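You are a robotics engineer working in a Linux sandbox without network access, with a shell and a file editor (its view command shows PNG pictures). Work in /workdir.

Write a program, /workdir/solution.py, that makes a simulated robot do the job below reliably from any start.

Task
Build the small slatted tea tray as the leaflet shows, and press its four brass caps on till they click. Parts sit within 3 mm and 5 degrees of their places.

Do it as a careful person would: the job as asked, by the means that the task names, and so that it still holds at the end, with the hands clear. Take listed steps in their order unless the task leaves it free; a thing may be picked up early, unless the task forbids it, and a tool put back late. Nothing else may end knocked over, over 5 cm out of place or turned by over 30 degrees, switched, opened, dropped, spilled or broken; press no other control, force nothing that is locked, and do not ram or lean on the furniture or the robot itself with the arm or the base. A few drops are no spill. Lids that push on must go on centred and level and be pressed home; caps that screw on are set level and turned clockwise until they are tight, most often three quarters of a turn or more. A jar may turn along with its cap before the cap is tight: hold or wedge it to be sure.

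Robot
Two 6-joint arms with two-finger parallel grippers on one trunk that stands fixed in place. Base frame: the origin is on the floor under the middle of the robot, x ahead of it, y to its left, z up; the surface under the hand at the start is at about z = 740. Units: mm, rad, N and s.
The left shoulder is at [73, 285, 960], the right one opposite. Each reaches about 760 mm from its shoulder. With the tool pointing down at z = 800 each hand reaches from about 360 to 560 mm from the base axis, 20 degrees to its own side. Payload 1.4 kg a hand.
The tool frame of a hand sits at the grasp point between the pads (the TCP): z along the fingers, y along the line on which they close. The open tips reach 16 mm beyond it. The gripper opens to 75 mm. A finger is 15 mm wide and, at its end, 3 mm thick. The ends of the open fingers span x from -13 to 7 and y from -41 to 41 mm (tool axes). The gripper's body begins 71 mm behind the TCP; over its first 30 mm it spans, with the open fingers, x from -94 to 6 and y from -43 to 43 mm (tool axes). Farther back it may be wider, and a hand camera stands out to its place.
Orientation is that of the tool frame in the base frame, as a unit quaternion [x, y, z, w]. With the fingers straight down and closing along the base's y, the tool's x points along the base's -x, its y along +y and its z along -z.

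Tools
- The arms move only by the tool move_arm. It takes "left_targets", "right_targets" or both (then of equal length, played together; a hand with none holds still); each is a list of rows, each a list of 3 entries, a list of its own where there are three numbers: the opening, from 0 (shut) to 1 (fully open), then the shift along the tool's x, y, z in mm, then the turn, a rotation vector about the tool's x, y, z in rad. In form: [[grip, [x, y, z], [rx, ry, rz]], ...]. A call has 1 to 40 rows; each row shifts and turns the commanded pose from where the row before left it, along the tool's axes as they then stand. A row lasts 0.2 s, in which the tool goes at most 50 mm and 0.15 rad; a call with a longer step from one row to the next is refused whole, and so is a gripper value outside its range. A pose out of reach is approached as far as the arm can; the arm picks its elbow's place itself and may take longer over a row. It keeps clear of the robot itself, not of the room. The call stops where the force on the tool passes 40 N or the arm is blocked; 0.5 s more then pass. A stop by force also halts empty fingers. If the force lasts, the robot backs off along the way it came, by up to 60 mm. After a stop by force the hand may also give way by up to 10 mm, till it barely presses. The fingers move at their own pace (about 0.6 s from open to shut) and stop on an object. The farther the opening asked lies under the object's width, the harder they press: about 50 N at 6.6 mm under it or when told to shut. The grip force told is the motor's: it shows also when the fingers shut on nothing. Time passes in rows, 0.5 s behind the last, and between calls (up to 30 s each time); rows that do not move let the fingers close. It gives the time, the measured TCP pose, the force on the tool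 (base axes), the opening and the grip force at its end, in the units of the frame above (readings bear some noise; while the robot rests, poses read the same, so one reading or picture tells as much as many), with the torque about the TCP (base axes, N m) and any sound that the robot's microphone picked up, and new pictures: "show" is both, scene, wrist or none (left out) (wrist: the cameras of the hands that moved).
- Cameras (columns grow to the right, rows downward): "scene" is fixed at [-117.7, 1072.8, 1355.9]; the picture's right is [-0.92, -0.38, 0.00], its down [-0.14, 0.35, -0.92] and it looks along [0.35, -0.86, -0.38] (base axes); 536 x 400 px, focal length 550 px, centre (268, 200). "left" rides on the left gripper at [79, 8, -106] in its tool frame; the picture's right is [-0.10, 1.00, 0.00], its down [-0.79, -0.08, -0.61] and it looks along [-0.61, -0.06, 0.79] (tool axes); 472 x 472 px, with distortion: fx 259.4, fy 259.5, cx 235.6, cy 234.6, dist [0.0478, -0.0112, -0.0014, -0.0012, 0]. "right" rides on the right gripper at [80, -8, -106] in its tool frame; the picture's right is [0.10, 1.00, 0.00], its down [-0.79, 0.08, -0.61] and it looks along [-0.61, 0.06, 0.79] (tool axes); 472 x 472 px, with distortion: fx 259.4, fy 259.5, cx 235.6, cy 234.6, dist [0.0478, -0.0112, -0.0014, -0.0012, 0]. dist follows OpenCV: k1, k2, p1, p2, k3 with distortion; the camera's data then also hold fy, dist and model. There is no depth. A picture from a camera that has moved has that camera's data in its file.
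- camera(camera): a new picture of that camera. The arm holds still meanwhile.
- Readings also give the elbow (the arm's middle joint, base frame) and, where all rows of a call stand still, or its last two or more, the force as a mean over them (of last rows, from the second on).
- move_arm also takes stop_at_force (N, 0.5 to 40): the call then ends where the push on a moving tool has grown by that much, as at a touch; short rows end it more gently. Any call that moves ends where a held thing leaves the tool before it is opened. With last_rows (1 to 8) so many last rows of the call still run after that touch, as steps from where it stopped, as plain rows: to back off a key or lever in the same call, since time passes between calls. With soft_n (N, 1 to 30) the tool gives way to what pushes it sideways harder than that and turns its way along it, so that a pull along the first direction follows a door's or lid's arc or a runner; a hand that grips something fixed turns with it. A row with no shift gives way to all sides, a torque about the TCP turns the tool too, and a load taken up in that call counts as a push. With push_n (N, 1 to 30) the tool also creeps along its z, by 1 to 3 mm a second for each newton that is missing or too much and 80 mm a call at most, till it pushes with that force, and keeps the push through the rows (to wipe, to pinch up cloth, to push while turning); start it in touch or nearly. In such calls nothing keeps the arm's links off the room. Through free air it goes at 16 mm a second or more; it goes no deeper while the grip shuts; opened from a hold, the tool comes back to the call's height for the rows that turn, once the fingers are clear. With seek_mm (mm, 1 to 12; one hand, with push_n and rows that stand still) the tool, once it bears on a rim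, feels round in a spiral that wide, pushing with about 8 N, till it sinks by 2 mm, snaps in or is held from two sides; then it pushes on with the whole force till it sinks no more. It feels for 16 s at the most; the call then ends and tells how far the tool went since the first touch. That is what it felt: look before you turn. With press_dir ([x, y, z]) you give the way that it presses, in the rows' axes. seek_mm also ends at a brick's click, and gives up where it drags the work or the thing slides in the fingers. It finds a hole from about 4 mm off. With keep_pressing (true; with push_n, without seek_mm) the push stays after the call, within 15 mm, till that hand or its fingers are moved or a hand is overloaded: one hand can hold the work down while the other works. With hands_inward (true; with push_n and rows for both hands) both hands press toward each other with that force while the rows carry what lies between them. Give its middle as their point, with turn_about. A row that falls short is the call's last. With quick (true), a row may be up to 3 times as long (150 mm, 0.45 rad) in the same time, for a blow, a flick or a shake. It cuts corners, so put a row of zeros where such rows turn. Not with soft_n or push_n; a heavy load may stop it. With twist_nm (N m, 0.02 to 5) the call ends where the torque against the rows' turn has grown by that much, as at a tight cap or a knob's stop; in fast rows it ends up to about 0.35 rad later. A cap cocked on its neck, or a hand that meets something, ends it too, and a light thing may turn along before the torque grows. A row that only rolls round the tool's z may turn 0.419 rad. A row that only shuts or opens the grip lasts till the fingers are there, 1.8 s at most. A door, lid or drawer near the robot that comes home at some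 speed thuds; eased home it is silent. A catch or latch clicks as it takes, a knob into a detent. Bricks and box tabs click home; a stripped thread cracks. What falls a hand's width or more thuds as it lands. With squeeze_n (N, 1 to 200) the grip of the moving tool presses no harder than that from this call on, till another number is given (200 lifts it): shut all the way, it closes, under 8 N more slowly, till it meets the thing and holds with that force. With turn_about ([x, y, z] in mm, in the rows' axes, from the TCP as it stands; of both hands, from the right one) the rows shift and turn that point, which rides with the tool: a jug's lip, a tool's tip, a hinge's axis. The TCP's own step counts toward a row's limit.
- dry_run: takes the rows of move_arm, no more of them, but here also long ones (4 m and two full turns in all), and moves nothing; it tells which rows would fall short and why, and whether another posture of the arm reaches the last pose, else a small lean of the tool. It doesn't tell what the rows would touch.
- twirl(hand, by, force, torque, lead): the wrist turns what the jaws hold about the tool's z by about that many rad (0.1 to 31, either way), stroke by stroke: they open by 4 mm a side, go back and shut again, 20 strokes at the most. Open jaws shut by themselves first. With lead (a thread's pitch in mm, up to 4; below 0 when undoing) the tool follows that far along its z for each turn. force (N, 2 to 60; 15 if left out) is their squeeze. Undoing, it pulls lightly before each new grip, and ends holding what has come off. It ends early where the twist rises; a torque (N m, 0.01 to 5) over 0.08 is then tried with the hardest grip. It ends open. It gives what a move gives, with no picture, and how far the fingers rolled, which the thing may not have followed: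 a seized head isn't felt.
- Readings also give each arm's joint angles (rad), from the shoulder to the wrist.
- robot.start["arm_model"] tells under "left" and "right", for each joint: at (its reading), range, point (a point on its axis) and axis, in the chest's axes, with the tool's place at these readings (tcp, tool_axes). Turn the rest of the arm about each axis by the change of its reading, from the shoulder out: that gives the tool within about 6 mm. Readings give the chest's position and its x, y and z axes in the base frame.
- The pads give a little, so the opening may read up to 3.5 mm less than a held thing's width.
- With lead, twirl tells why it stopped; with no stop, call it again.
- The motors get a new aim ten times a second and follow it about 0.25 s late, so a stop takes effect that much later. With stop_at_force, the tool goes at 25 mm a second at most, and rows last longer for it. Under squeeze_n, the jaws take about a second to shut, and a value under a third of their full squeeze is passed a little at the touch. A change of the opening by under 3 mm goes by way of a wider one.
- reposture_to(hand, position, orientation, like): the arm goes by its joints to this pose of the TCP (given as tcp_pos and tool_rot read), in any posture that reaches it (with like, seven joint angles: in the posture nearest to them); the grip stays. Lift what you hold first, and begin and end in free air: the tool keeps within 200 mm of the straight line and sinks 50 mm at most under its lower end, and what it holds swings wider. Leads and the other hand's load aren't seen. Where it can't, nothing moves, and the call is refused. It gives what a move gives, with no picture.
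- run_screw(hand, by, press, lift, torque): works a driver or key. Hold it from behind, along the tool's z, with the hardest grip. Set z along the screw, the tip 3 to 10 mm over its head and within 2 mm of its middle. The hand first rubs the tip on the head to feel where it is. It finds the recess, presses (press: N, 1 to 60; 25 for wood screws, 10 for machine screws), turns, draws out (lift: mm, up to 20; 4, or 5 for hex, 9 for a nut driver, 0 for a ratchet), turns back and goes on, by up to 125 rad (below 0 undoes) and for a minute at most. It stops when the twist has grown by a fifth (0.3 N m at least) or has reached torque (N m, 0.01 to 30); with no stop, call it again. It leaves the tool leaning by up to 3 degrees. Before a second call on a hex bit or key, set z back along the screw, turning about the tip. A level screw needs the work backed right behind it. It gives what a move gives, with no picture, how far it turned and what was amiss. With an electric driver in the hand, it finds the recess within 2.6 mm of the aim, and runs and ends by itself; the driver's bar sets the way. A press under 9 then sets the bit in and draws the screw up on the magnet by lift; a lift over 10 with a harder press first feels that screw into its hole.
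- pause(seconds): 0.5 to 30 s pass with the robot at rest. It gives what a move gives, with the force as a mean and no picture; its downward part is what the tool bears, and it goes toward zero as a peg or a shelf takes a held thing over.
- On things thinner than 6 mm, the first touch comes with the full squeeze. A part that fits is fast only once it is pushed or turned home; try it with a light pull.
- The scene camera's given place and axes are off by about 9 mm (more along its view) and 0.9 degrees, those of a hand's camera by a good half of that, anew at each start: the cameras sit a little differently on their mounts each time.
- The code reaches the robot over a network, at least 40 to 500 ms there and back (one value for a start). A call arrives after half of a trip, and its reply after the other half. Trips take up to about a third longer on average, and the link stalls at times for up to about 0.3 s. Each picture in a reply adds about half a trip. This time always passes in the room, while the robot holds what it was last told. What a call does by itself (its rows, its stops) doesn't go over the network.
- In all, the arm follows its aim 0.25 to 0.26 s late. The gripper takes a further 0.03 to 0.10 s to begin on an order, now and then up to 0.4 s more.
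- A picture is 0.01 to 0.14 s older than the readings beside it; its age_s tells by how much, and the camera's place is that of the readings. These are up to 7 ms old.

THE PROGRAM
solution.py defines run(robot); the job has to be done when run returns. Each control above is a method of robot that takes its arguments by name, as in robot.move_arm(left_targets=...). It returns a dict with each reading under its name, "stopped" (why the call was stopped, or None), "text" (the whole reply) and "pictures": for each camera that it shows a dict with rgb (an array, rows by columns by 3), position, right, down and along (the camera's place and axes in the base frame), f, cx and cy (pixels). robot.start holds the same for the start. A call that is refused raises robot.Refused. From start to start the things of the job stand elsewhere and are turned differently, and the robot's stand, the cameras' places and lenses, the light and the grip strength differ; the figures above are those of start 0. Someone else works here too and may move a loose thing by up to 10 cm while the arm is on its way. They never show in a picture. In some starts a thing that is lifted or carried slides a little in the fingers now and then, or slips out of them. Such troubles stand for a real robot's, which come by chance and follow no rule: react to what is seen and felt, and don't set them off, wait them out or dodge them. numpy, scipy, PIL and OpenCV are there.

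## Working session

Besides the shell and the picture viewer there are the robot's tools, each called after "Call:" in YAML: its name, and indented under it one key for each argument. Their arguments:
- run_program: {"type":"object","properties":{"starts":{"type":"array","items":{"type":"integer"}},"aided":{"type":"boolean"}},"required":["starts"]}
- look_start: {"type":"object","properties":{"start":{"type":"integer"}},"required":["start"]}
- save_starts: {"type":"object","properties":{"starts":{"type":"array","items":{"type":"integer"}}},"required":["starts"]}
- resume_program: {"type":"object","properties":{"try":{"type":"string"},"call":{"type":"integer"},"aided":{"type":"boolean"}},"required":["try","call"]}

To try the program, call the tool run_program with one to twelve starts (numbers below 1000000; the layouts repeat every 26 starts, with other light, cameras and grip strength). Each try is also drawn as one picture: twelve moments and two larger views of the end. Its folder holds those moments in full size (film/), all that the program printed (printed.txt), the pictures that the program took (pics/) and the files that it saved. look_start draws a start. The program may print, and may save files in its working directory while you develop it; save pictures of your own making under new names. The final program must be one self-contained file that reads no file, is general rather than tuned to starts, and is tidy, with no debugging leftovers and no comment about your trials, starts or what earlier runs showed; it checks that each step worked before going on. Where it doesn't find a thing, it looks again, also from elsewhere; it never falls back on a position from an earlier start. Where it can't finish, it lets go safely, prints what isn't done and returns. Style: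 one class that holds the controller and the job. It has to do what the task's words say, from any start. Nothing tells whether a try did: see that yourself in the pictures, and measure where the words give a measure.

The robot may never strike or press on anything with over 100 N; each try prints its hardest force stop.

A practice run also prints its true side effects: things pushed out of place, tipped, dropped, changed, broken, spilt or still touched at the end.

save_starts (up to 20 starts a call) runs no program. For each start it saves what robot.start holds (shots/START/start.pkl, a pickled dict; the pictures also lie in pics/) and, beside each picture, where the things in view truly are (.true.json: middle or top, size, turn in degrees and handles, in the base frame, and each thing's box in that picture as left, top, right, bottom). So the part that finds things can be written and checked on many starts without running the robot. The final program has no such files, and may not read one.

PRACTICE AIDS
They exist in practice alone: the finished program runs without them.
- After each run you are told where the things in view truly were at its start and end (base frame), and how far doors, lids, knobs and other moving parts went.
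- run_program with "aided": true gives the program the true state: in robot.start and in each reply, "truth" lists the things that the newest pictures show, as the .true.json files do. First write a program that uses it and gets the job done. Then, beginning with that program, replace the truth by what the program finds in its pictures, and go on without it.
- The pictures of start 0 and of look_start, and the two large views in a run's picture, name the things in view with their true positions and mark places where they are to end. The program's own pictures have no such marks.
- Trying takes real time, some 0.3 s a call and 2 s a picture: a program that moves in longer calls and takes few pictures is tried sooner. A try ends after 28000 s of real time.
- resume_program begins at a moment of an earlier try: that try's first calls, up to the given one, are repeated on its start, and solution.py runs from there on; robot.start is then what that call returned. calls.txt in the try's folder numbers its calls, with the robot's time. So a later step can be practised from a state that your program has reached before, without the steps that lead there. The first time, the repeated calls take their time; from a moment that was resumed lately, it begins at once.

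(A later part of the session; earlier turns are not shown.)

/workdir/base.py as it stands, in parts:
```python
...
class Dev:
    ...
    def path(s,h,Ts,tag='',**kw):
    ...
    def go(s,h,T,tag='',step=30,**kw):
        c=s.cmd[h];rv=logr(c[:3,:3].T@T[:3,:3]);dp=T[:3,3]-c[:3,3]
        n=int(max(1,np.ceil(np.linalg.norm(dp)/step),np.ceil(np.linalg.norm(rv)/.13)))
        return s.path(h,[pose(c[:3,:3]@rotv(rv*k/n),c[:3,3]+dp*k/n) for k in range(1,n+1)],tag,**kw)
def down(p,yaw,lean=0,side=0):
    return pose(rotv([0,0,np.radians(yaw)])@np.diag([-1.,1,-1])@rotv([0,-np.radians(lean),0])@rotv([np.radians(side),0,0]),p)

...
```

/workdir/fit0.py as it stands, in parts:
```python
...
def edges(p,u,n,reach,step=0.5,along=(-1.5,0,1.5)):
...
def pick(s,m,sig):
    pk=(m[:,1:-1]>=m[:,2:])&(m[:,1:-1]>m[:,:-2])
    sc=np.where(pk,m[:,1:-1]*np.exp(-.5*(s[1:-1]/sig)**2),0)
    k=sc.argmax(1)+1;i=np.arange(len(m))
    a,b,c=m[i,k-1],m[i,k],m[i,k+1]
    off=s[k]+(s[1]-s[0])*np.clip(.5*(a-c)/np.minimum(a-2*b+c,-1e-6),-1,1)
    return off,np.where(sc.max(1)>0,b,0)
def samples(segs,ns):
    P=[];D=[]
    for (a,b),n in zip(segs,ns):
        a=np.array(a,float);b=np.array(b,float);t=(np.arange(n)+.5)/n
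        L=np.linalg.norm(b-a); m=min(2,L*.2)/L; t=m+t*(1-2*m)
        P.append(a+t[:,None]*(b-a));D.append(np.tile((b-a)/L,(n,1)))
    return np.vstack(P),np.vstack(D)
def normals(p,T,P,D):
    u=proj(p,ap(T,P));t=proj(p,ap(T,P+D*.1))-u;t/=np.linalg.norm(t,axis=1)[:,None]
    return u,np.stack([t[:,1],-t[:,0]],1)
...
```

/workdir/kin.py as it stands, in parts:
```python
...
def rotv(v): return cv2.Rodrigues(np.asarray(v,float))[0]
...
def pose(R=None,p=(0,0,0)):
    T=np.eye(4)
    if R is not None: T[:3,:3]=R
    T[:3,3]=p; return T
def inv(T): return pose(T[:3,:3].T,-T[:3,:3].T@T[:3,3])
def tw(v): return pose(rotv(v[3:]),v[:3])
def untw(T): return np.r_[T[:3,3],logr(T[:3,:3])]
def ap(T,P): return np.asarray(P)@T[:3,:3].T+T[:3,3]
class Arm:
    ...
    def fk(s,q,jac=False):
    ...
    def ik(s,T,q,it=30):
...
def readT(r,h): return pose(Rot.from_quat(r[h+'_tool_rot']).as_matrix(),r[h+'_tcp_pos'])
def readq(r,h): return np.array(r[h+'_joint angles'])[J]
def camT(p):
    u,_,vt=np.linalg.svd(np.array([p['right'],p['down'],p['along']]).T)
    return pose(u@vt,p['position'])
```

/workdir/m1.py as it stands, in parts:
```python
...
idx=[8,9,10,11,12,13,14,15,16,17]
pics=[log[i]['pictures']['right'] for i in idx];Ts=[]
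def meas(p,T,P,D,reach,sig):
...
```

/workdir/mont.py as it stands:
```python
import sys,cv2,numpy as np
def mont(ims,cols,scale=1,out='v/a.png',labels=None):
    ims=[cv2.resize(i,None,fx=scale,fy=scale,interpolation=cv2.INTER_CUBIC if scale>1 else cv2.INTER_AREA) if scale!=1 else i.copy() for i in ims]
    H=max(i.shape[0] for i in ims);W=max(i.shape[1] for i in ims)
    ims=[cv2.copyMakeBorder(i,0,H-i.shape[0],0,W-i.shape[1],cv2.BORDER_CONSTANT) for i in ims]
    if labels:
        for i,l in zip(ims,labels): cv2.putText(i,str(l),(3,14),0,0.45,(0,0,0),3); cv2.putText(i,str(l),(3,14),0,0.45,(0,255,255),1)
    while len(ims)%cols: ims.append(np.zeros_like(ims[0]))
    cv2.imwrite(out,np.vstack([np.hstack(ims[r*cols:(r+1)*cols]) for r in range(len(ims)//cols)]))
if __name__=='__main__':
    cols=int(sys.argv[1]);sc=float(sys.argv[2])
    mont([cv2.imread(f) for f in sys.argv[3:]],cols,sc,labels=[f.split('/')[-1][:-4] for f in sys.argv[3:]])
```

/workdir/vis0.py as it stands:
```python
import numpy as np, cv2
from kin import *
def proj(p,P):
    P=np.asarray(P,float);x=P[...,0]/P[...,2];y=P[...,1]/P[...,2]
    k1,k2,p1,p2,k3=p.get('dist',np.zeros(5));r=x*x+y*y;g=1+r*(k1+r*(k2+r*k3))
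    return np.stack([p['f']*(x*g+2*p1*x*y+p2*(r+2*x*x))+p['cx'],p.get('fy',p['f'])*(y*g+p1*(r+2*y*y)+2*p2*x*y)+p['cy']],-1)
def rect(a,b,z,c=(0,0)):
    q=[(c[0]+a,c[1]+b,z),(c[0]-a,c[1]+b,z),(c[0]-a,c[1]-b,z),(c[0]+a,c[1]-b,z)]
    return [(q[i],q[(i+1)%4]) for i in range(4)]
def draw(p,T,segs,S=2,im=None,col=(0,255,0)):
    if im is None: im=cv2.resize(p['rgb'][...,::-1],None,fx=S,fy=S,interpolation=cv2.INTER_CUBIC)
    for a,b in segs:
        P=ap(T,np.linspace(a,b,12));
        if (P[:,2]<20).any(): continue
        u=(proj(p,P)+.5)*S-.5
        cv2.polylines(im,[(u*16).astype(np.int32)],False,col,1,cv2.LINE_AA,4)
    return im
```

View /workdir/v/a.png

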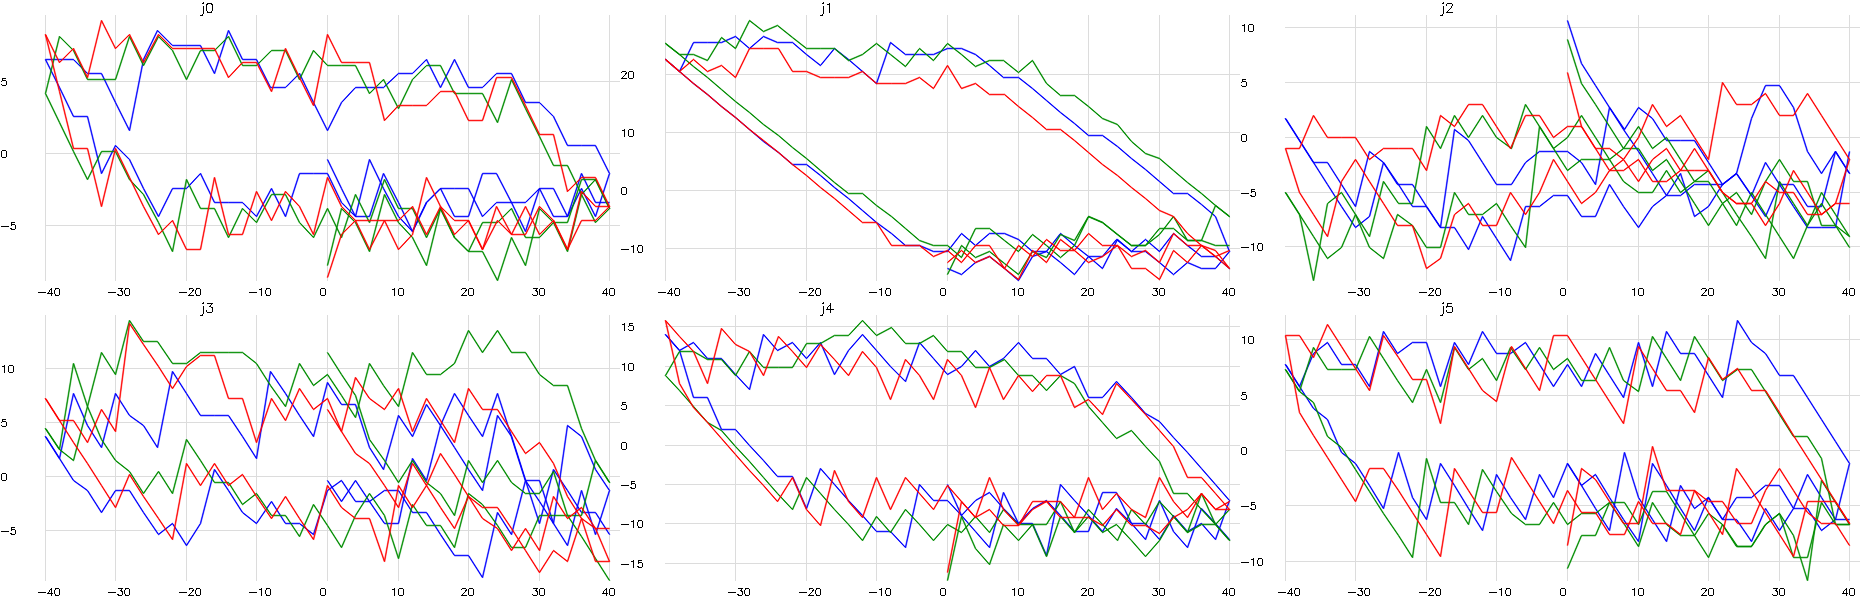

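```bash
cd /workdir; python3 - <<'E'
import pickle
from kin import *
np.set_printoptions(precision=1,suppress=True,linewidth=180)
st,log=pickle.load(open(f'runs/007_start2/log.pkl','rb'));A=Arm(st,'right')
L=[r for r in log if r['tag'] in('ramp','hold')]
for a,b in list(zip(L,L[1:]))[18:62]:
    print(((readq(b,'right')-readq(a,'right'))*1000).round().astype(int),np.array(b['right_tcp_pos'])-a['right_tcp_pos'],(1000*(np.array(b['right_tool_rot'])-a['right_tool_rot'])).round().astype(int),b['right_contact_force'],b['right_moment'],round(b['time_s']-a['time_s'],1))
E
```

```text
[ 0  2  7 -2  0  0] [-1.7 -1.2 -2. ] [ 0  0 -3 -3] [0.1, -0.3, 0.5] [0.06, 0.06, 0.02] 0.9
[5 5 0 6 7 7] [-2.2 -0.1 -2.5] [ 1  0 -4 -1] [-4.5, -3.7, 0.1] [0.03, -0.04, -0.03] 1.1
[0 4 0 0 0 0] [ 0.2 -0.4 -1. ] [ 0  0 -1 -2] [0.9, -0.2, 0.2] [0.02, 0.04, 0.03] 1.0
[-2  0 -4  1  0  0] [0.3 0.  0.7] [1 0 0 1] [-3.3, -2.3, 0.6] [0.06, -0.05, 0.0] 0.9
[-2  0  0 -1  0  0] [ 0.9 -0.5  0.3] [1 0 1 1] [-2.2, -1.5, -1.1] [0.05, -0.01, -0.02] 1.0
[  0  -2   2 -11   0   0] [ 2.2  1.6 -0.2] [0 0 2 4] [2.7, 2.1, -0.3] [0.0, 0.03, 0.01] 0.9
[-1  0  0  2  0 -2] [ 0.2 -1.  -0.1] [ 0  0  0 -1] [-1.5, -1.3, -1.0] [0.04, -0.01, -0.05] 1.0
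[-2  0 -2 -2 -1  0] [0.6 0.  0.4] [1 0 1 1] [-1.9, -0.5, -1.2] [0.03, -0.03, -0.02] 0.9
[ 0  0 -5  2  0 -1] [1.4 0.4 1.4] [0 0 1 1] [-1.4, -0.2, 0.1] [-0.04, -0.03, 0.01] 1.0
[-2  0 -7  2  0  0] [1.6 1.2 2.1] [0 0 2 2] [2.8, 2.4, -0.5] [-0.07, -0.01, -0.02] 0.9
[-3  0 -3 -6 -4 -9] [ 2.1 -0.3  0.1] [-2  0  2  2] [-1.9, 0.6, -0.4] [-0.02, 0.0, -0.02] 1.0
[-2 -2  0  0 -2  0] [0.4 0.  0.5] [1 0 2 0] [1.2, 2.0, 0.3] [-0.02, 0.04, -0.03] 0.9
[0 0 0 0 2 0] [ 0.4 -0.2  0.3] [0 0 0 1] [0.3, 0.7, -0.6] [-0.03, 0.01, -0.01] 1.0
[-4  0 -2 -5 -3 -2] [2.  0.2 0.4] [2 0 2 1] [0.9, 1.4, 0.2] [-0.03, -0.01, -0.03] 0.9
[ 0  0 -2  0  0  0] [0.3 0.1 0.3] [ 0 -1  0  2] [-1.3, -1.1, -1.5] [-0.03, -0.02, -0.03] 1.0
[-3  0  0 -5 -2 -7] [ 1.8 -0.2  0.7] [-2  0  2  1] [0.3, 0.4, -1.5] [-0.02, -0.03, -0.03] 0.9
[-2  0 -1  0  0  2] [ 1.1 -0.6  0.4] [1 0 1 1] [-0.7, -0.1, -1.8] [-0.02, -0.03, -0.08] 0.9
[-3 -2 -4 -7 -4 -7] [2.4 1.2 1.5] [0 0 5 4] [-2.1, -3.2, -1.4] [0.04, -0.06, 0.02] 1.1
[-2  0  0  0 -3  0] [ 0.5 -0.4  0.4] [ 0  0  1 -1] [0.9, 1.6, -2.1] [-0.05, -0.03, -0.02] 0.9
[-2  0 -9  2  0  0] [2.4 0.7 1.8] [1 0 2 3] [-1.1, 0.5, -1.6] [-0.02, -0.08, -0.04] 0.9
[-3 -1  0 -2 -4 -5] [ 0.6 -0.5  0.4] [ 0  0  2 -1] [1.3, 2.5, -0.3] [-0.05, 0.03, 0.01] 1.0
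[-4 -2 -1  0 -3  0] [ 0.9 -0.4  1.2] [0 0 3 1] [0.3, 0.7, -1.2] [-0.07, 0.01, 0.01] 0.9
[ 0 -3 -2 -7  0 -4] [2.3 1.  1.9] [-1 -1  3  5] [1.8, 1.5, -0.5] [-0.03, -0.02, -0.02] 1.0
[ 0 -2 -2  0  0  0] [0.3 0.4 1. ] [0 0 0 1] [-0.4, 0.5, -1.7] [-0.04, 0.0, -0.05] 0.9
[-3 -2 -3  0 -7  0] [2.  0.3 2. ] [3 0 4 1] [1.6, 2.2, -0.9] [-0.05, 0.01, -0.03] 1.0
[-2  0 -4  0  0 -3] [0.9 0.5 1.5] [-1  0  2  2] [2.0, 2.8, -0.5] [-0.1, -0.03, -0.09] 0.9
[  0  -9  -2 -10   0  -2] [2.9 1.2 3.3] [ 0 -1  4  7] [4.2, 2.7, -0.4] [-0.05, 0.02, 0.02] 0.9
[-2  0  0  0  0  0] [ 0.1 -0.2  0. ] [0 0 0 0] [-0.1, 1.0, -1.2] [0.0, -0.02, -0.02] 1.0
[ 0  0  0  0 -4 -5] [ 0.  -0.2  0.1] [-2  0  1  0] [0.0, 1.0, -1.0] [-0.05, -0.06, -0.04] 0.9
[-5  0 -1 -2 -5  0] [ 1.6 -0.6  1.1] [3 0 3 0] [-1.8, -1.0, -2.1] [-0.01, -0.04, -0.04] 0.9
[  0  -5 -11  -2   2  -6] [3.5 1.7 4.2] [-2 -1  4  7] [5.1, 3.4, 0.7] [-0.02, 0.08, -0.05] 1.0
[-2  0  0  0 -4  2] [ 0.2 -0.2  0. ] [ 1  0  1 -1] [1.7, 0.7, -0.8] [-0.05, -0.02, -0.02] 0.9
[-2  0 -2  0  0 -2] [ 0.8 -0.4  0.7] [1 0 0 1] [-1.4, -1.2, -1.5] [-0.01, -0.05, -0.04] 1.0
[-1 -2  0 -9 -3 -3] [2.3 1.1 1.7] [-1 -1  5  4] [2.8, 3.0, 0.4] [-0.08, 0.02, -0.03] 0.9
[-4 -1  0  0  0  0] [ 0.7 -0.7  0.3] [1 0 0 0] [0.4, 1.0, -1.2] [-0.03, -0.03, 0.0] 1.0
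[-7 -4 -1 -1 -9 -7] [ 1.6 -1.1  1.9] [-1  0  5  1] [1.1, 0.6, -0.2] [-0.03, 0.01, -0.02] 0.9
[ 0  0 -7  0  0  0] [1.7 1.1 2.5] [ 0 -1  2  2] [-0.1, -1.2, -2.1] [-0.02, -0.03, -0.03] 1.0
[ 0 -3  0 -7  0 -2] [1.4 0.8 1.6] [0 0 2 5] [0.5, 0.4, -0.3] [-0.01, -0.04, -0.04] 0.9
[-2 -2  0  0 -2  0] [ 0.9 -1.1  0.3] [1 0 1 0] [0.4, 1.1, -0.9] [-0.02, 0.01, -0.01] 0.9
[-1 -2 -2  1  0 -3] [0.4 0.3 1.6] [-1 -1  1  2] [1.5, 1.8, -0.9] [0.0, 0.02, -0.01] 1.0
[-2 -7  0 -8 -3 -5] [2.2 0.6 3.3] [ 0 -1  4  5] [3.3, 2.6, -0.7] [-0.03, 0.01, -0.05] 0.9
[-2  0  0  0  0  0] [ 0.6 -1.  -0.1] [0 0 0 0] [-0.2, 0.5, -1.5] [0.0, 0.01, -0.07] 1.0
[0 0 0 0 0 0] [0.2 0.5 0.5] [0 0 0 1] [5.0, 4.4, 0.5] [-0.06, 0.01, -0.05] 0.9
[ 0  0  0  0 -4  0] [-0.9  0.3 -0.8] [-1  1  1 -3] [-2.2, -1.7, -1.1] [-0.02, -0.09, -0.01] 0.9
```

```bash
cd /workdir; cat > m2.py <<'E'
import pickle,sys,numpy as np
from fit0 import *
from mont import mont
from scipy.optimize import least_squares
np.set_printoptions(precision=2,suppress=True,linewidth=160)
def model():
    a,b,px,pw,pd,Lx,Ly=100.05,64,60,5.5,70,114,75.9
    s=rect(Lx,Ly,46)+rect(a,b,46)
    for x in(px,-px):
        for y in(1,-1):
            s+=[((x-pw,y*b,46),(x-pw,y*pd,46)),((x+pw,y*b,46),(x+pw,y*pd,46)),((x-pw,y*pd,46),(x+pw,y*pd,46))]
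    return s
ns=[50,36]*4+[3]*12;P,D=samples(model(),ns)
S=np.array([1,1,1,.01,.01,.01])
def fit(p,T0,sched):
    T=T0;im=p['rgb'].astype(np.float32);w=np.clip(((im[...,0]-im[...,1])/(im.sum(2)+30)-.02)*10,0,1)*200
    q=dict(p,img=np.dstack([w,w*0,w*0]))
    for reach,sig,wood,pri in sched:
        u,n=normals(p,T,P,D);s,m,prof=edges(q if wood else p,u,n,reach);off,b=pick(s,m,sig);e=u+off[:,None]*n
        ok=(u>4).all(1)&(u<467).all(1)&(b>(20 if wood else 8))
        if wood: ok[172:]=False
        else:
            dark=(prof.max(2)<70)&(prof[...,0]<1.25*prof[...,2]);mid=prof.shape[1]//2;ok&=~dark[:,mid-4:mid+5].any(1)
        f=lambda x:np.r_[((proj(p,ap(T@tw(x*S),P))-e)*n).sum(1)[ok],untw(inv(T0)@T@tw(x*S))*[.1,.1,.1,20,20,20]*pri]
        r=least_squares(f,np.zeros(6),loss='cauchy',f_scale=sig/4);T=T@tw(r.x*S)
    return T,int((np.abs(r.fun[:-6])<.5).sum()),int(ok.sum()),np.sqrt(np.diag(np.linalg.inv(r.jac.T@r.jac+1e-9*np.eye(6))))
def cal(obs,A,x,X0,full):
    pass
out={}
for s in sys.argv[1:]:
    st,log=pickle.load(open(f'runs/{s}/log.pkl','rb'));t=st['truth'][0]
    F=pose(rotv([0,0,np.radians(t['yaw'])]),t['centre'][:2]+[740]);ims=[];res=[]
    for i,r in enumerate(log):
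        if r['tag'] in('cal','back'):
            p=r['pictures'][r['h']]
            T,a,b,sd=fit(p,inv(camT(p))@F,[(24,16,1,1)]*4+[(12,8,1,1)]*2+[(8,5,0,1)]*3+[(3,2,0,0)]*3)
            res.append((i,T,a,b,sd));ims.append(draw(p,T,model(),1)[:330]);cv2.putText(ims[-1],f'{i} {a}/{b}',(5,325),0,1,(0,255,255),2)
            p.pop('img',None)
    pickle.dump(res,open(f'runs/{s}/fits.pkl','wb'))
    print([(a,b) for i,T,a,b,sd in res])
mont(ims[:78:3],7,.55)
E
time python3 m2.py 007_start2 007_start7 007_start8
```

```text
[(285, 328), (115, 236), (64, 201), (129, 196), (241, 261), (262, 276), (175, 264), (241, 265), (266, 319), (218, 253), (161, 202), (203, 227), (217, 247), (237, 275), (231, 251), (258, 294), (261, 289), (159, 178), (240, 255), (260, 313), (218, 238), (127, 247), (157, 273), (113, 264), (299, 332), (155, 270), (113, 131), (170, 302), (110, 152), (114, 250), (94, 174), (216, 242), (164, 279), (274, 305), (120, 166), (120, 239), (98, 251), (120, 186), (117, 245), (245, 275), (192, 215), (235, 260), (199, 263), (297, 356), (253, 280), (251, 304), (263, 289), (253, 276), (149, 280), (158, 282), (150, 249), (172, 280), (263, 303), (190, 236), (216, 255), (226, 265), (245, 267), (181, 207), (197, 224), (211, 242), (200, 239), (200, 204), (197, 210), (190, 195), (192, 212), (179, 289), (225, 272), (105, 294), (214, 289), (240, 322), (180, 226), (222, 274), (253, 309), (250, 269), (226, 264), (216, 257), (219, 257), (211, 258)]
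[(274, 331), (152, 216), (232, 294), (115, 250), (282, 326), (219, 249), (225, 286), (254, 276), (166, 315), (244, 266), (234, 264), (234, 264), (239, 261), (216, 320), (199, 235), (243, 271), (174, 220), (213, 244), (191, 347), (144, 274), (273, 291), (162, 174), (244, 272), (263, 290), (220, 245), (252, 283), (132, 189), (267, 311), (198, 240), (240, 286), (221, 233), (236, 262), (142, 286), (132, 183), (155, 311), (157, 171), (160, 173), (151, 167), (159, 172), (236, 280), (282, 302), (268, 289), (234, 243), (271, 284), (234, 248), (320, 347), (130, 263), (260, 272), (256, 278), (266, 294), (241, 272), (262, 289), (264, 309), (232, 263), (233, 240), (221, 257), (248, 265), (145, 300), (246, 281), (245, 309), (267, 291), (223, 294), (224, 290), (234, 286), (228, 293), (242, 284), (224, 243), (256, 290), (235, 252), (87, 213), (258, 275), (238, 293), (220, 249), (201, 213), (218, 244), (246, 257), (215, 230), (241, 253)]
[(268, 364), (234, 257), (294, 310), (239, 280), (278, 310), (266, 305), (231, 325), (227, 282), (232, 267), (303, 354), (291, 350), (309, 351), (299, 353), (211, 308), (149, 310), (207, 271), (273, 322), (214, 237), (188, 303), (208, 231), (224, 275), (226, 317), (258, 297), (250, 299), (263, 297), (260, 303), (174, 316), (245, 291), (217, 246), (211, 261), (176, 202), (254, 292), (143, 252), (289, 372), (200, 226), (120, 287), (115, 284), (174, 328), (122, 281), (230, 268), (275, 306), (148, 278), (270, 288), (300, 319), (181, 211), (265, 282), (302, 320), (189, 220), (212, 221), (214, 222), (192, 198), (208, 214), (237, 257), (320, 330), (172, 297), (259, 271), (312, 329), (179, 216), (327, 354), (169, 282), (264, 291), (267, 284), (284, 303), (267, 281), (274, 300), (234, 260), (214, 229), (235, 249), (203, 223), (206, 262), (146, 269), (304, 336),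 (222, 245), (119, 300), (292, 310), (279, 307), (308, 318), (269, 303)]
real	0m32.069s
user	0m31.866s
sys	0m0.348s
```

View /workdir/v/a.png

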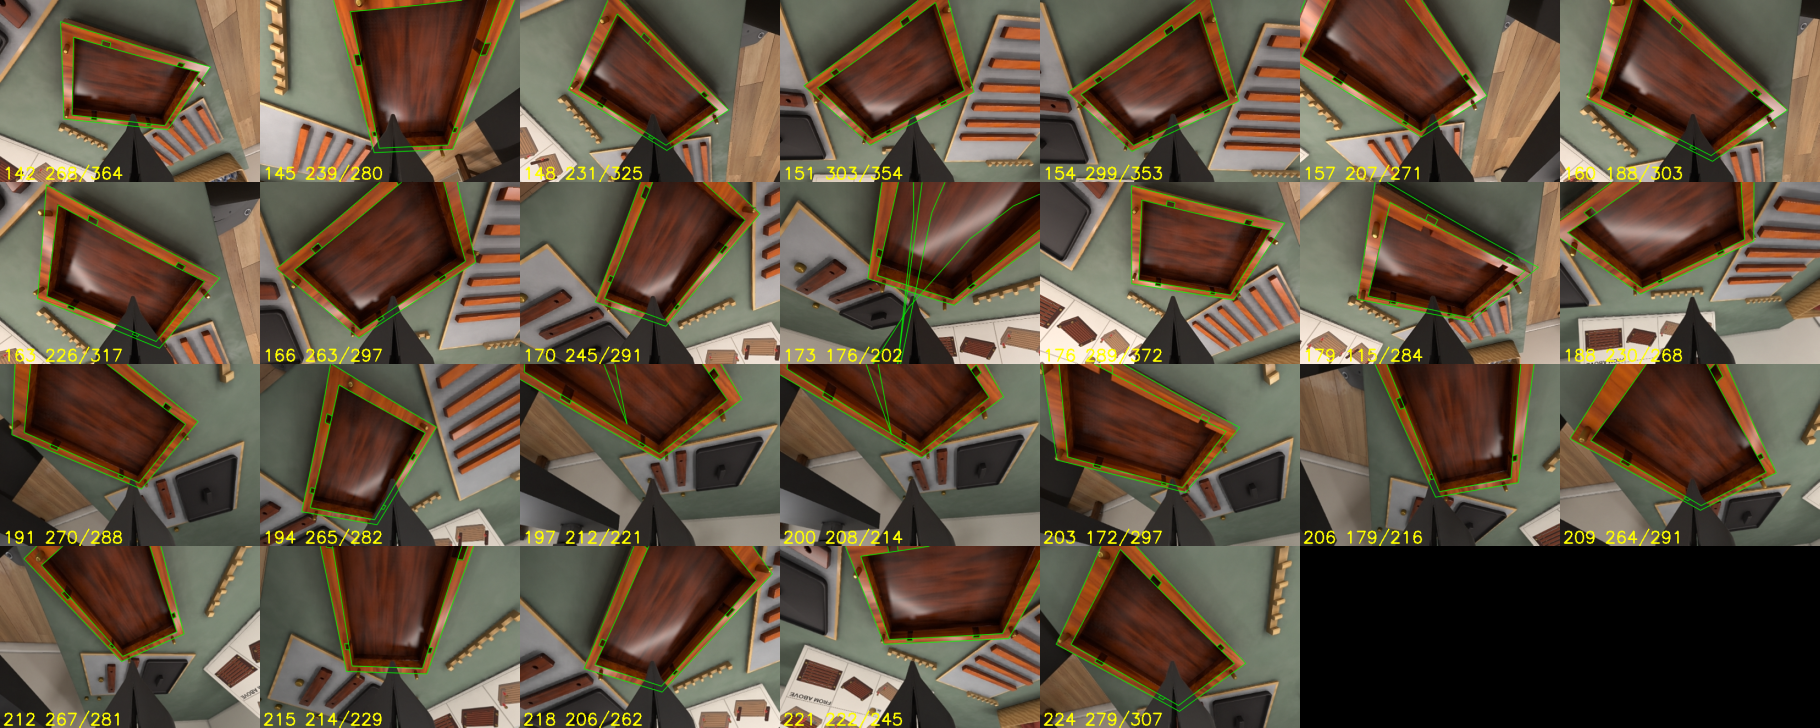

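```bash
cd /workdir; cat > m3.py <<'E'
import pickle,sys,numpy as np
from fit0 import *
from scipy.optimize import least_squares
np.set_printoptions(precision=2,suppress=True,linewidth=180)
for s in sys.argv[1:]:
    st,log=pickle.load(open(f'runs/{s}/log.pkl','rb'));t=st['truth'][0];res=pickle.load(open(f'runs/{s}/fits.pkl','rb'))
    F=pose(rotv([0,0,np.radians(t['yaw'])]),t['centre'][:2]+[740])
    for h in('right','left'):
        A=Arm(st,h);R=[(log[i],T,sd) for i,T,a,b,sd in res if log[i]['h']==h]
        C=[camT(r['pictures'][h]) for r,_,_ in R];Tt=[readT(r,h) for r,_,_ in R]
        X0=inv(Tt[0])@C[0]
        def f(x): return np.concatenate([untw(inv(T@X0@tw(x[:6]))@pose(None,x[6:9])@pose(rotv(x[9:]))@c)*[1,1,1,100,100,100] for T,c in zip(Tt,C)])
        r=least_squares(f,np.zeros(12));X=X0@tw(r.x[:6]);print(s,h,'cam-vs-tcp',X[:3,3],r.x[6:9],r.x[9:]*1000,r.fun.reshape(-1,6).std(0))
        good=[k for k,(i,T,a,b,sd) in enumerate([z for z in res if log[z[0]]['h']==h]) if a/b>.8]
        Q=[];Tq=[]
        for k in good:
            T=pose((C[k]@inv(X))[:3,:3],Tt[k][:3,3]);q,_=A.ik(T,readq(R[k][0],h));Q.append(q)
            _,Jm,P=A.fk(q,True);ax=Jm[3:].T
            # rough gravity torques
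            com=[((P[1]+P[2])/2,1.5,1),((P[2]+P[3])/2,1.0,2),(P[4],.45,3),(P[5],.4,4),(ap(T,[-44,0,-100]),.7,5)]
            Tq.append([sum(ax[j]@np.cross(c-P[j],[0,0,-9.81e-3*m]) for c,m,l in com if l>=j) for j in range(6)])
        Q=np.array(Q);Tq=np.array(Tq)
        def g(x,use):
            x=x*use;Fx=F@tw(np.r_[x[0],x[1],0,0,0,x[2]/1e3])
            out=[]
            for k,q,tq in zip(good,Q,Tq):
                T=A.fk(q+x[3:9]/1e3+x[15:21]/1e3*tq+x[21:27]/1e3*(q-Q.mean(0))+x[27:33]/1e3*np.tanh(tq/.1)+x[33:39]/1e3*np.sign(A.ik(R[k][0]['cmd'],q,2)[0]-q) if use[33] else q+x[3:9]/1e3+x[15:21]/1e3*tq+x[21:27]/1e3*(q-Q.mean(0))+x[27:33]/1e3*np.tanh(tq/.1))
                Xc=tw(np.r_[x[9:12],x[12:15]/1e3])@X
                e=untw(inv(T)@Fx@inv(R[k][1])@inv(Xc));out.append(np.r_[T[:3,:3]@e[:3],T[:3,:3]@e[3:]*200])
            return np.r_[np.concatenate(out),x*.003,x[:2]*3,x[2]*.3]
        for name,sel in(('offs',range(15)),('offs+grav',range(21)),('+scale',range(27)),('grav+play',list(range(21))+list(range(27,39)))):
            use=np.zeros(39);use[list(sel)]=1
            r=least_squares(g,np.zeros(39),args=(use,),loss='soft_l1');e=r.fun[:6*len(good)].reshape(-1,6)
            print('  ',name,len(good),'rms mm',e[:,:3].std(0),'deg',np.degrees(e[:,3:].std(0)/200),'\n      ',*[r.x[a:a+6].round(1) for a in range(3,39,6) if use[a]])
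E
time python3 m3.py 007_start2 007_start7 007_start8
```

```text
007_start2 right cam-vs-tcp [  79.56   -7.96 -106.08] [ 1.74 -0.16 -0.89] [-0.01 -0.67  1.37] [0.18 0.17 0.17 0.07 0.11 0.07]
   offs 20 rms mm [1.96 1.49 5.79] deg [1.61 1.92 1.37] 
       [  -0.6   38.8  -39.3   48.5   44.2 -187.6] [ -4.9   1.2  -2.1  -2.8  -1.5 137.7]
   offs+grav 20 rms mm [2.02 1.49 5.86] deg [1.62 1.89 1.36] 
       [  -2.7   96.8 -110.7   60.6   44.8 -134.6] [-5.1 -0.7 -1.2 -4.1 -2.5 82.9] [ 0.  -4.   8.5  2.3  4.2 -2.5]
   +scale 20 rms mm [1.55 0.97 5.82] deg [1.58 1.9  1.39] 
       [  -2.8  109.  -118.7   64.6   46.2  -96.2] [-5.6 -1.8 -2.4 -4.5 -4.6 45.2] [  0.   -4.7   9.6  -4.8 -46.9  -2.5] [-48.1  15.1  13.7  -2.1 -37.1   0.4]
   grav+play 20 rms mm [2.06 0.81 5.77] deg [1.64 1.88 1.36] 
       [  -2.6   45.2  -51.2   29.3   46.  -176.8] [ -4.    1.4  -1.6  -4.9  -0.  125.3] [ 0.  -3.4  7.  -0.8 -3.4 -3.4] [ -0.   45.3 -51.2  31.3  -3.4 -37.1] [-2.7 -1.  -1.1 -2.8 -2.3 -2.8]
007_start2 left cam-vs-tcp [  79.84    7.91 -105.99] [1.53 0.2  1.07] [-0.41 -0.57 -0.78] [0.19 0.2  0.14 0.08 0.1  0.09]
   offs 29 rms mm [1.01 1.13 1.01] deg [0.2  0.21 0.25] 
       [ -1.  -15.9  16.6  -9.5 -12.1 -25.3] [-1.1 -1.7 -5.4 -1.   0.1  7.8]
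   offs+grav 29 rms mm [1.   1.12 0.75] deg [0.2  0.23 0.25] 
       [ -0.9 -36.   63.  -11.9 -11.9  -5.4] [-1.  -0.9 -3.3 -0.1 -1.6 27.4] [-0.   1.2 -8.1 12.8 17.9  2.5]
   +scale 29 rms mm [1.01 1.12 0.74] deg [0.2  0.23 0.22] 
       [ -0.9 -26.3  56.6 -12.9 -13.1  -3.6] [-1.  -0.8 -3.7 -0.1 -1.4 29.1] [ 0.   0.5 -6.9 12.4 50.1  1.9] [-4.5  5.3  1.5  1.7 18.3 -2. ]
   grav+play 29 rms mm [0.67 0.69 0.69] deg [0.18 0.22 0.14] 
       [ -0.4 -17.1  24.6 -20.7 -12.5 -40.6] [-1.7 -2.3 -4.4 -0.7 -3.8 -9.2] [-0.   1.3 -5.5 11.1 40.7  0.6] [ -0.  -16.9  24.8   8.2  -2.3   5.8] [-2.9 -0.8 -0.4 -0.9 -2.3 -2.3]
007_start7 right cam-vs-tcp [  79.48   -7.56 -106.32] [ 1.73  1.24 -0.66] [ 0.1  -0.88 -1.61] [0.21 0.18 0.16 0.1  0.09 0.07]
   offs 26 rms mm [0.9  1.2  0.76] deg [0.14 0.18 0.2 ] 
       [ 0.6 18.8 -7.8 17.4 41.9  6.5] [-3.2 -0.2 -1.3  0.6  4.8 32. ]
   offs+grav 26 rms mm [0.9  1.22 0.61] deg [0.16 0.13 0.2 ] 
       [  0.6  27.9 -50.6  19.9  41.5   7.5] [-2.9 -0.2 -0.8  0.6  4.5 30.8] [ 0.  -0.7  6.8  2.1 -1.3 -0.3]
   +scale 26 rms mm [0.89 1.16 0.62] deg [0.15 0.13 0.21] 
       [  0.6  15.1 -40.5  16.6  44.7   5.2] [-3.4 -0.1 -1.6  0.3  3.2 33.9] [ 0.   0.5  5.3  5.7 74.4 -0. ] [-14.1  -6.4   1.3   3.8  39.2   0.9]
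   grav+play 26 rms mm [0.43 0.73 0.36] deg [0.14 0.13 0.15] 
       [  0.8  13.5 -18.2  28.1  41.   31.1] [-2.9 -1.4 -1.6  1.1  6.4  7. ] [ -0.   -0.7   5.3  -2.3 -22.1   0.7] [  0.   13.1 -18.2 -12.    2.4   1.8] [-2.9 -1.2 -0.7 -0.6 -1.5 -1.5]
007_start7 left cam-vs-tcp [  79.49    7.96 -106.19] [1.92 0.97 0.63] [ 0.2  -1.11 -1.15] [0.22 0.19 0.18 0.08 0.08 0.07]
   offs 32 rms mm [0.96 1.   0.54] deg [0.13 0.1  0.15] 
       [ 4.1 -7.4 11.6 -3.  17.9 35. ] [ 3.8  0.4 -0.5 -3.1 -2.9 34.8]
   offs+grav 32 rms mm [0.9  0.93 0.49] deg [0.13 0.11 0.15] 
       [ 3.9 -2.8 -7.3 -2.4 18.2 34.7] [ 3.9  0.3 -0.1 -2.8 -3.1 35.5] [ 0.  -0.3  2.7  4.6 -4.   6.4]
   +scale 32 rms mm [0.88 0.81 0.49] deg [0.12 0.09 0.14] 
       [  3.9  28.  -34.   -0.3  23.6  33. ] [ 3.7  0.1 -1.4 -3.  -4.4 33.7] [  0.   -2.8   7.4  -3.3 -79.    3.9] [-24.   15.1   0.4  -4.1 -49.4  -0.4]
   grav+play 32 rms mm [0.53 0.44 0.3 ] deg [0.07 0.1  0.1 ] 
       [ 4.  -2.  -6.6 -9.5 18.5 12.8] [ 3.9 -0.9 -1.9 -2.9 -4.9 12.1] [0.  0.2 3.7 1.3 1.2 5.7] [ 0.  -2.4 -6.6  6.   0.1 59. ] [-2.8 -1.  -0.2 -0.3 -1.7 -0.9]
007_start8 right cam-vs-tcp [  79.55   -7.9  -106.18] [-0.23 -0.53 -0.16] [0.4  0.77 0.41] [0.19 0.18 0.15 0.08 0.09 0.08]
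   offs 25 rms mm [1.13 0.95 0.76] deg [0.23 0.15 0.18] 
       [-26.7  12.3  -6.6  33.3 -36.1 -70.1] [ 1.4  0.1 -1.7  3.2 -1.7 54.2]
   offs+grav 25 rms mm [1.15 0.89 0.57] deg [0.23 0.12 0.18] 
       [-26.8  33.6 -23.3  36.9 -36.3 -61.3] [ 1.4 -0.4 -1.2  3.2 -2.  47.6] [-0.  -1.3  0.7  9.1 -0.6  2.8]
   +scale 25 rms mm [1.06 0.75 0.59] deg [0.22 0.13 0.2 ] 
       [-26.7  33.4 -42.9  38.  -36.5 -58.9] [ 1.1 -0.5 -1.9  2.6 -2.8 44.1] [-0.  -1.   3.8  8.1 28.3  8.7] [-23.9   7.6  10.3   7.4  11.8   0.5]
   grav+play 25 rms mm [0.45 0.46 0.42] deg [0.16 0.11 0.12] 
       [-26.9  15.8 -15.9  32.1 -36.   12.6] [  1.4  -3.6  -3.3   2.6  -2.6 -27.4] [ 0.  -0.9  2.7  3.4 -0.8 10.4] [ -0.   15.9 -15.8   2.   -0.4 107.9] [-3.4 -1.1 -0.  -1.2 -2.1 -0.9]
007_start8 left cam-vs-tcp [  79.56    7.66 -106.33] [-0.01 -0.39  1.12] [0.64 0.39 0.98] [0.18 0.18 0.13 0.08 0.08 0.09]
   offs 33 rms mm [0.99 1.01 0.63] deg [0.16 0.16 0.14] 
       [ 16.5   9.7  -4.6   1.8  44.8 -26. ] [  1.   -0.7  -0.2 -10.2  -5.9  47.9]
   offs+grav 33 rms mm [0.95 0.99 0.5 ] deg [0.15 0.17 0.14] 
       [ 16.8  20.7 -26.7   3.1  45.  -12.2] [ 1.2 -0.   0.3 -9.4 -6.1 64.7] [-0.  -0.8  2.8  6.2 -0.8  1.1]
   +scale 33 rms mm [0.85 0.75 0.47] deg [0.18 0.14 0.15] 
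       [ 17.2  50.9 -83.2  14.6  51.8 -26.3] [  1.1  -0.8  -0.5 -11.4  -9.2  44.6] [  0.   -3.1  12.1 -12.9 -82.2  -0.3] [-35.2  23.9   8.5  -8.4 -56.   -0.2]
   grav+play 33 rms mm [0.5  0.55 0.48] deg [0.12 0.15 0.1 ] 
       [ 17.6  10.9 -13.3 -24.8  44.6 -47.2] [ 1.8 -1.4 -0.1 -9.8 -6.4 29.4] [  0.   -0.7   2.1   3.  -17.5   0.9] [ -0.   11.  -13.1  30.6   3.1   4.8] [-2.8 -0.4 -0.1 -0.7 -1.4 -1.2]
real	2m38.313s
user	2m50.621s
sys	0m0.175s
```

```bash
cd /workdir
cat > exp3.py <<'E'
def job(d,robot):
    rng=np.random.default_rng(1)
    d.go('left',down([300,330,980],0));d.go('right',down([300,-330,980],0))
    h='left';A=d.arm[h]
    T=down([410,20,880],-90,15);d.go(h,T);q0,e=A.ik(T,d.q[h])
    sg=np.array([1,1,1,-1,1,1.]);dead=np.array([5,17,8,6,10,7])*1e-3
    for n in(1,2,4,8):
        for k in range(8):
            q=q0+rng.normal(size=6)*.002*(k>3)
            b=sg*(2*dead+.012)
            d.path(h,[A.fk(q-b)]*3+[A.fk(q-b+b*(i+1)/n) for i in range(n)]+[A.fk(q)],f'app{n}')
    for n in(12,24,36):
        for k in range(8):
            q=q0+rng.normal(size=6)*.002*(k>3)
            d.path(h,[A.fk(q+sg*(dead*1.2+.01)*a*(-1)**i) for i,a in enumerate(np.linspace(1,0,n))],f'dith{n}')
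    for amp in(1,1.25,1.5,1.75,2):
        for k in range(8):
            s_=1 if k<4 else -1
            q,_=A.ik(readT(d.log[-1],h),q0);q=q-np.array([0,.006,0,0,0,0])
            d.path(h,[A.fk(q),A.fk(q+s_*sg*dead*amp),A.fk(q)],f'pulse{amp}')
E
cat kin.py base.py exp3.py > solution.py
```

```text
(no output)
```

Call:
run_program:
  starts: [2,8]

```text
start 2: the program ran to its end; ended at 270 s after 99 calls; force stops 0; side effects: none; picture: runs/008_start2/film.png
truly, at the start (base frame, mm): tea tray frame middle [455.0, 8.0, 773.0], turned -82.0 degrees; small drip pan middle [539.0, -333.0, 759.0], turned -149.0 degrees; tray slat middle [265.0, 270.0, 755.0], turned -90.0 degrees; tray slat middle [308.0, 270.0, 755.0], turned -90.0 degrees; tray slat middle [351.0, 270.0, 755.0], turned -90.0 degrees; tray slat middle [394.0, 270.0, 755.0], turned -90.0 degrees; tray slat middle [437.0, 270.0, 755.0], turned -90.0 degrees; tray slat middle [480.0, 270.0, 755.0], turned -90.0 degrees; notched bearer middle [523.0, 270.0, 757.0], turned -90.0 degrees; end rail middle [408.0, -168.0, 754.0], turned 161.0 degrees; notched bearer middle [626.0, 304.0, 754.0], turned 29.0 degrees; end rail middle [308.0, -302.0, 754.0], turned -92.0 degrees; brass cap middle [374.0, -356.0, 755.0], turned 31.0 degrees; brass cap middle [258.0, -284.0, 755.0], turned 92.0 degrees; brass cap middle [257.0, -24.0, 747.0], turned 116.0 degrees; brass cap middle [276.0, -76.0, 747.0], turned -14.0 degrees
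truly, at the end (base frame, mm): tea tray frame middle [455.0, 8.0, 773.0], turned -82.0 degrees; small drip pan middle [539.0, -333.0, 759.0], turned -149.0 degrees; tray slat middle [265.0, 270.0, 755.0], turned -90.0 degrees; tray slat middle [308.0, 270.0, 755.0], turned -90.0 degrees; tray slat middle [351.0, 270.0, 755.0], turned -90.0 degrees; tray slat middle [394.0, 270.0, 755.0], turned -90.0 degrees; tray slat middle [437.0, 270.0, 755.0], turned -90.0 degrees; tray slat middle [480.0, 270.0, 755.0], turned -90.0 degrees; notched bearer middle [523.0, 270.0, 757.0], turned -90.0 degrees; end rail middle [408.0, -168.0, 754.0], turned 161.0 degrees; notched bearer middle [626.0, 304.0, 754.0], turned 29.0 degrees; end rail middle [308.0, -302.0, 754.0], turned -92.0 degrees; brass cap middle [374.0, -356.0, 755.0], turned 31.0 degrees; brass cap middle [258.0, -284.0, 755.0], turned 92.0 degrees; brass cap middle [257.0, -24.0, 747.0], turned 116.0 degrees; brass cap middle [276.0, -76.0, 747.0], turned -14.0 degrees

start 8: the program ran to its end; ended at 284 s after 99 calls; force stops 0; side effects: none; picture: runs/008_start8/film.png
truly, at the start (base frame, mm): tea tray frame middle [401.0, 5.0, 773.0], turned 125.0 degrees; small drip pan middle [540.0, -260.0, 759.0], turned -90.0 degrees; tray slat middle [315.0, 270.0, 755.0], turned -90.0 degrees; tray slat middle [358.0, 270.0, 755.0], turned -90.0 degrees; tray slat middle [401.0, 270.0, 755.0], turned -90.0 degrees; tray slat middle [444.0, 270.0, 755.0], turned -90.0 degrees; tray slat middle [487.0, 270.0, 755.0], turned -90.0 degrees; tray slat middle [530.0, 270.0, 755.0], turned -90.0 degrees; notched bearer middle [579.0, 45.0, 749.0], turned -86.0 degrees; end rail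 middle [440.0, -234.0, 754.0], turned -94.0 degrees; notched bearer middle [630.0, 354.0, 757.0], turned -89.0 degrees; end rail middle [379.0, -260.0, 754.0], turned -90.0 degrees; brass cap middle [434.0, -403.0, 747.0], turned -40.0 degrees; brass cap middle [330.0, -407.0, 747.0], turned -140.0 degrees; brass cap middle [346.0, -257.0, 755.0], turned -81.0 degrees; brass cap middle [281.0, -402.0, 747.0], turned -109.0 degrees
truly, at the end (base frame, mm): tea tray frame middle [401.0, 5.0, 773.0], turned 125.0 degrees; small drip pan middle [540.0, -260.0, 759.0], turned -90.0 degrees; tray slat middle [315.0, 270.0, 755.0], turned -90.0 degrees; tray slat middle [358.0, 270.0, 755.0], turned -90.0 degrees; tray slat middle [401.0, 270.0, 755.0], turned -90.0 degrees; tray slat middle [444.0, 270.0, 755.0], turned -90.0 degrees; tray slat middle [487.0, 270.0, 755.0], turned -90.0 degrees; tray slat middle [530.0, 270.0, 755.0], turned -90.0 degrees; notched bearer middle [579.0, 45.0, 749.0], turned -86.0 degrees; end rail middle [440.0, -234.0, 754.0], turned -94.0 degrees; notched bearer middle [630.0, 354.0, 757.0], turned -89.0 degrees; end rail middle [379.0, -260.0, 754.0], turned -90.0 degrees; brass cap middle [434.0, -403.0, 747.0], turned -40.0 degrees; brass cap middle [330.0, -407.0, 747.0], turned -140.0 degrees; brass cap middle [346.0, -257.0, 755.0], turned -81.0 degrees; brass cap middle [281.0, -402.0, 747.0], turned -109.0 degrees
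```

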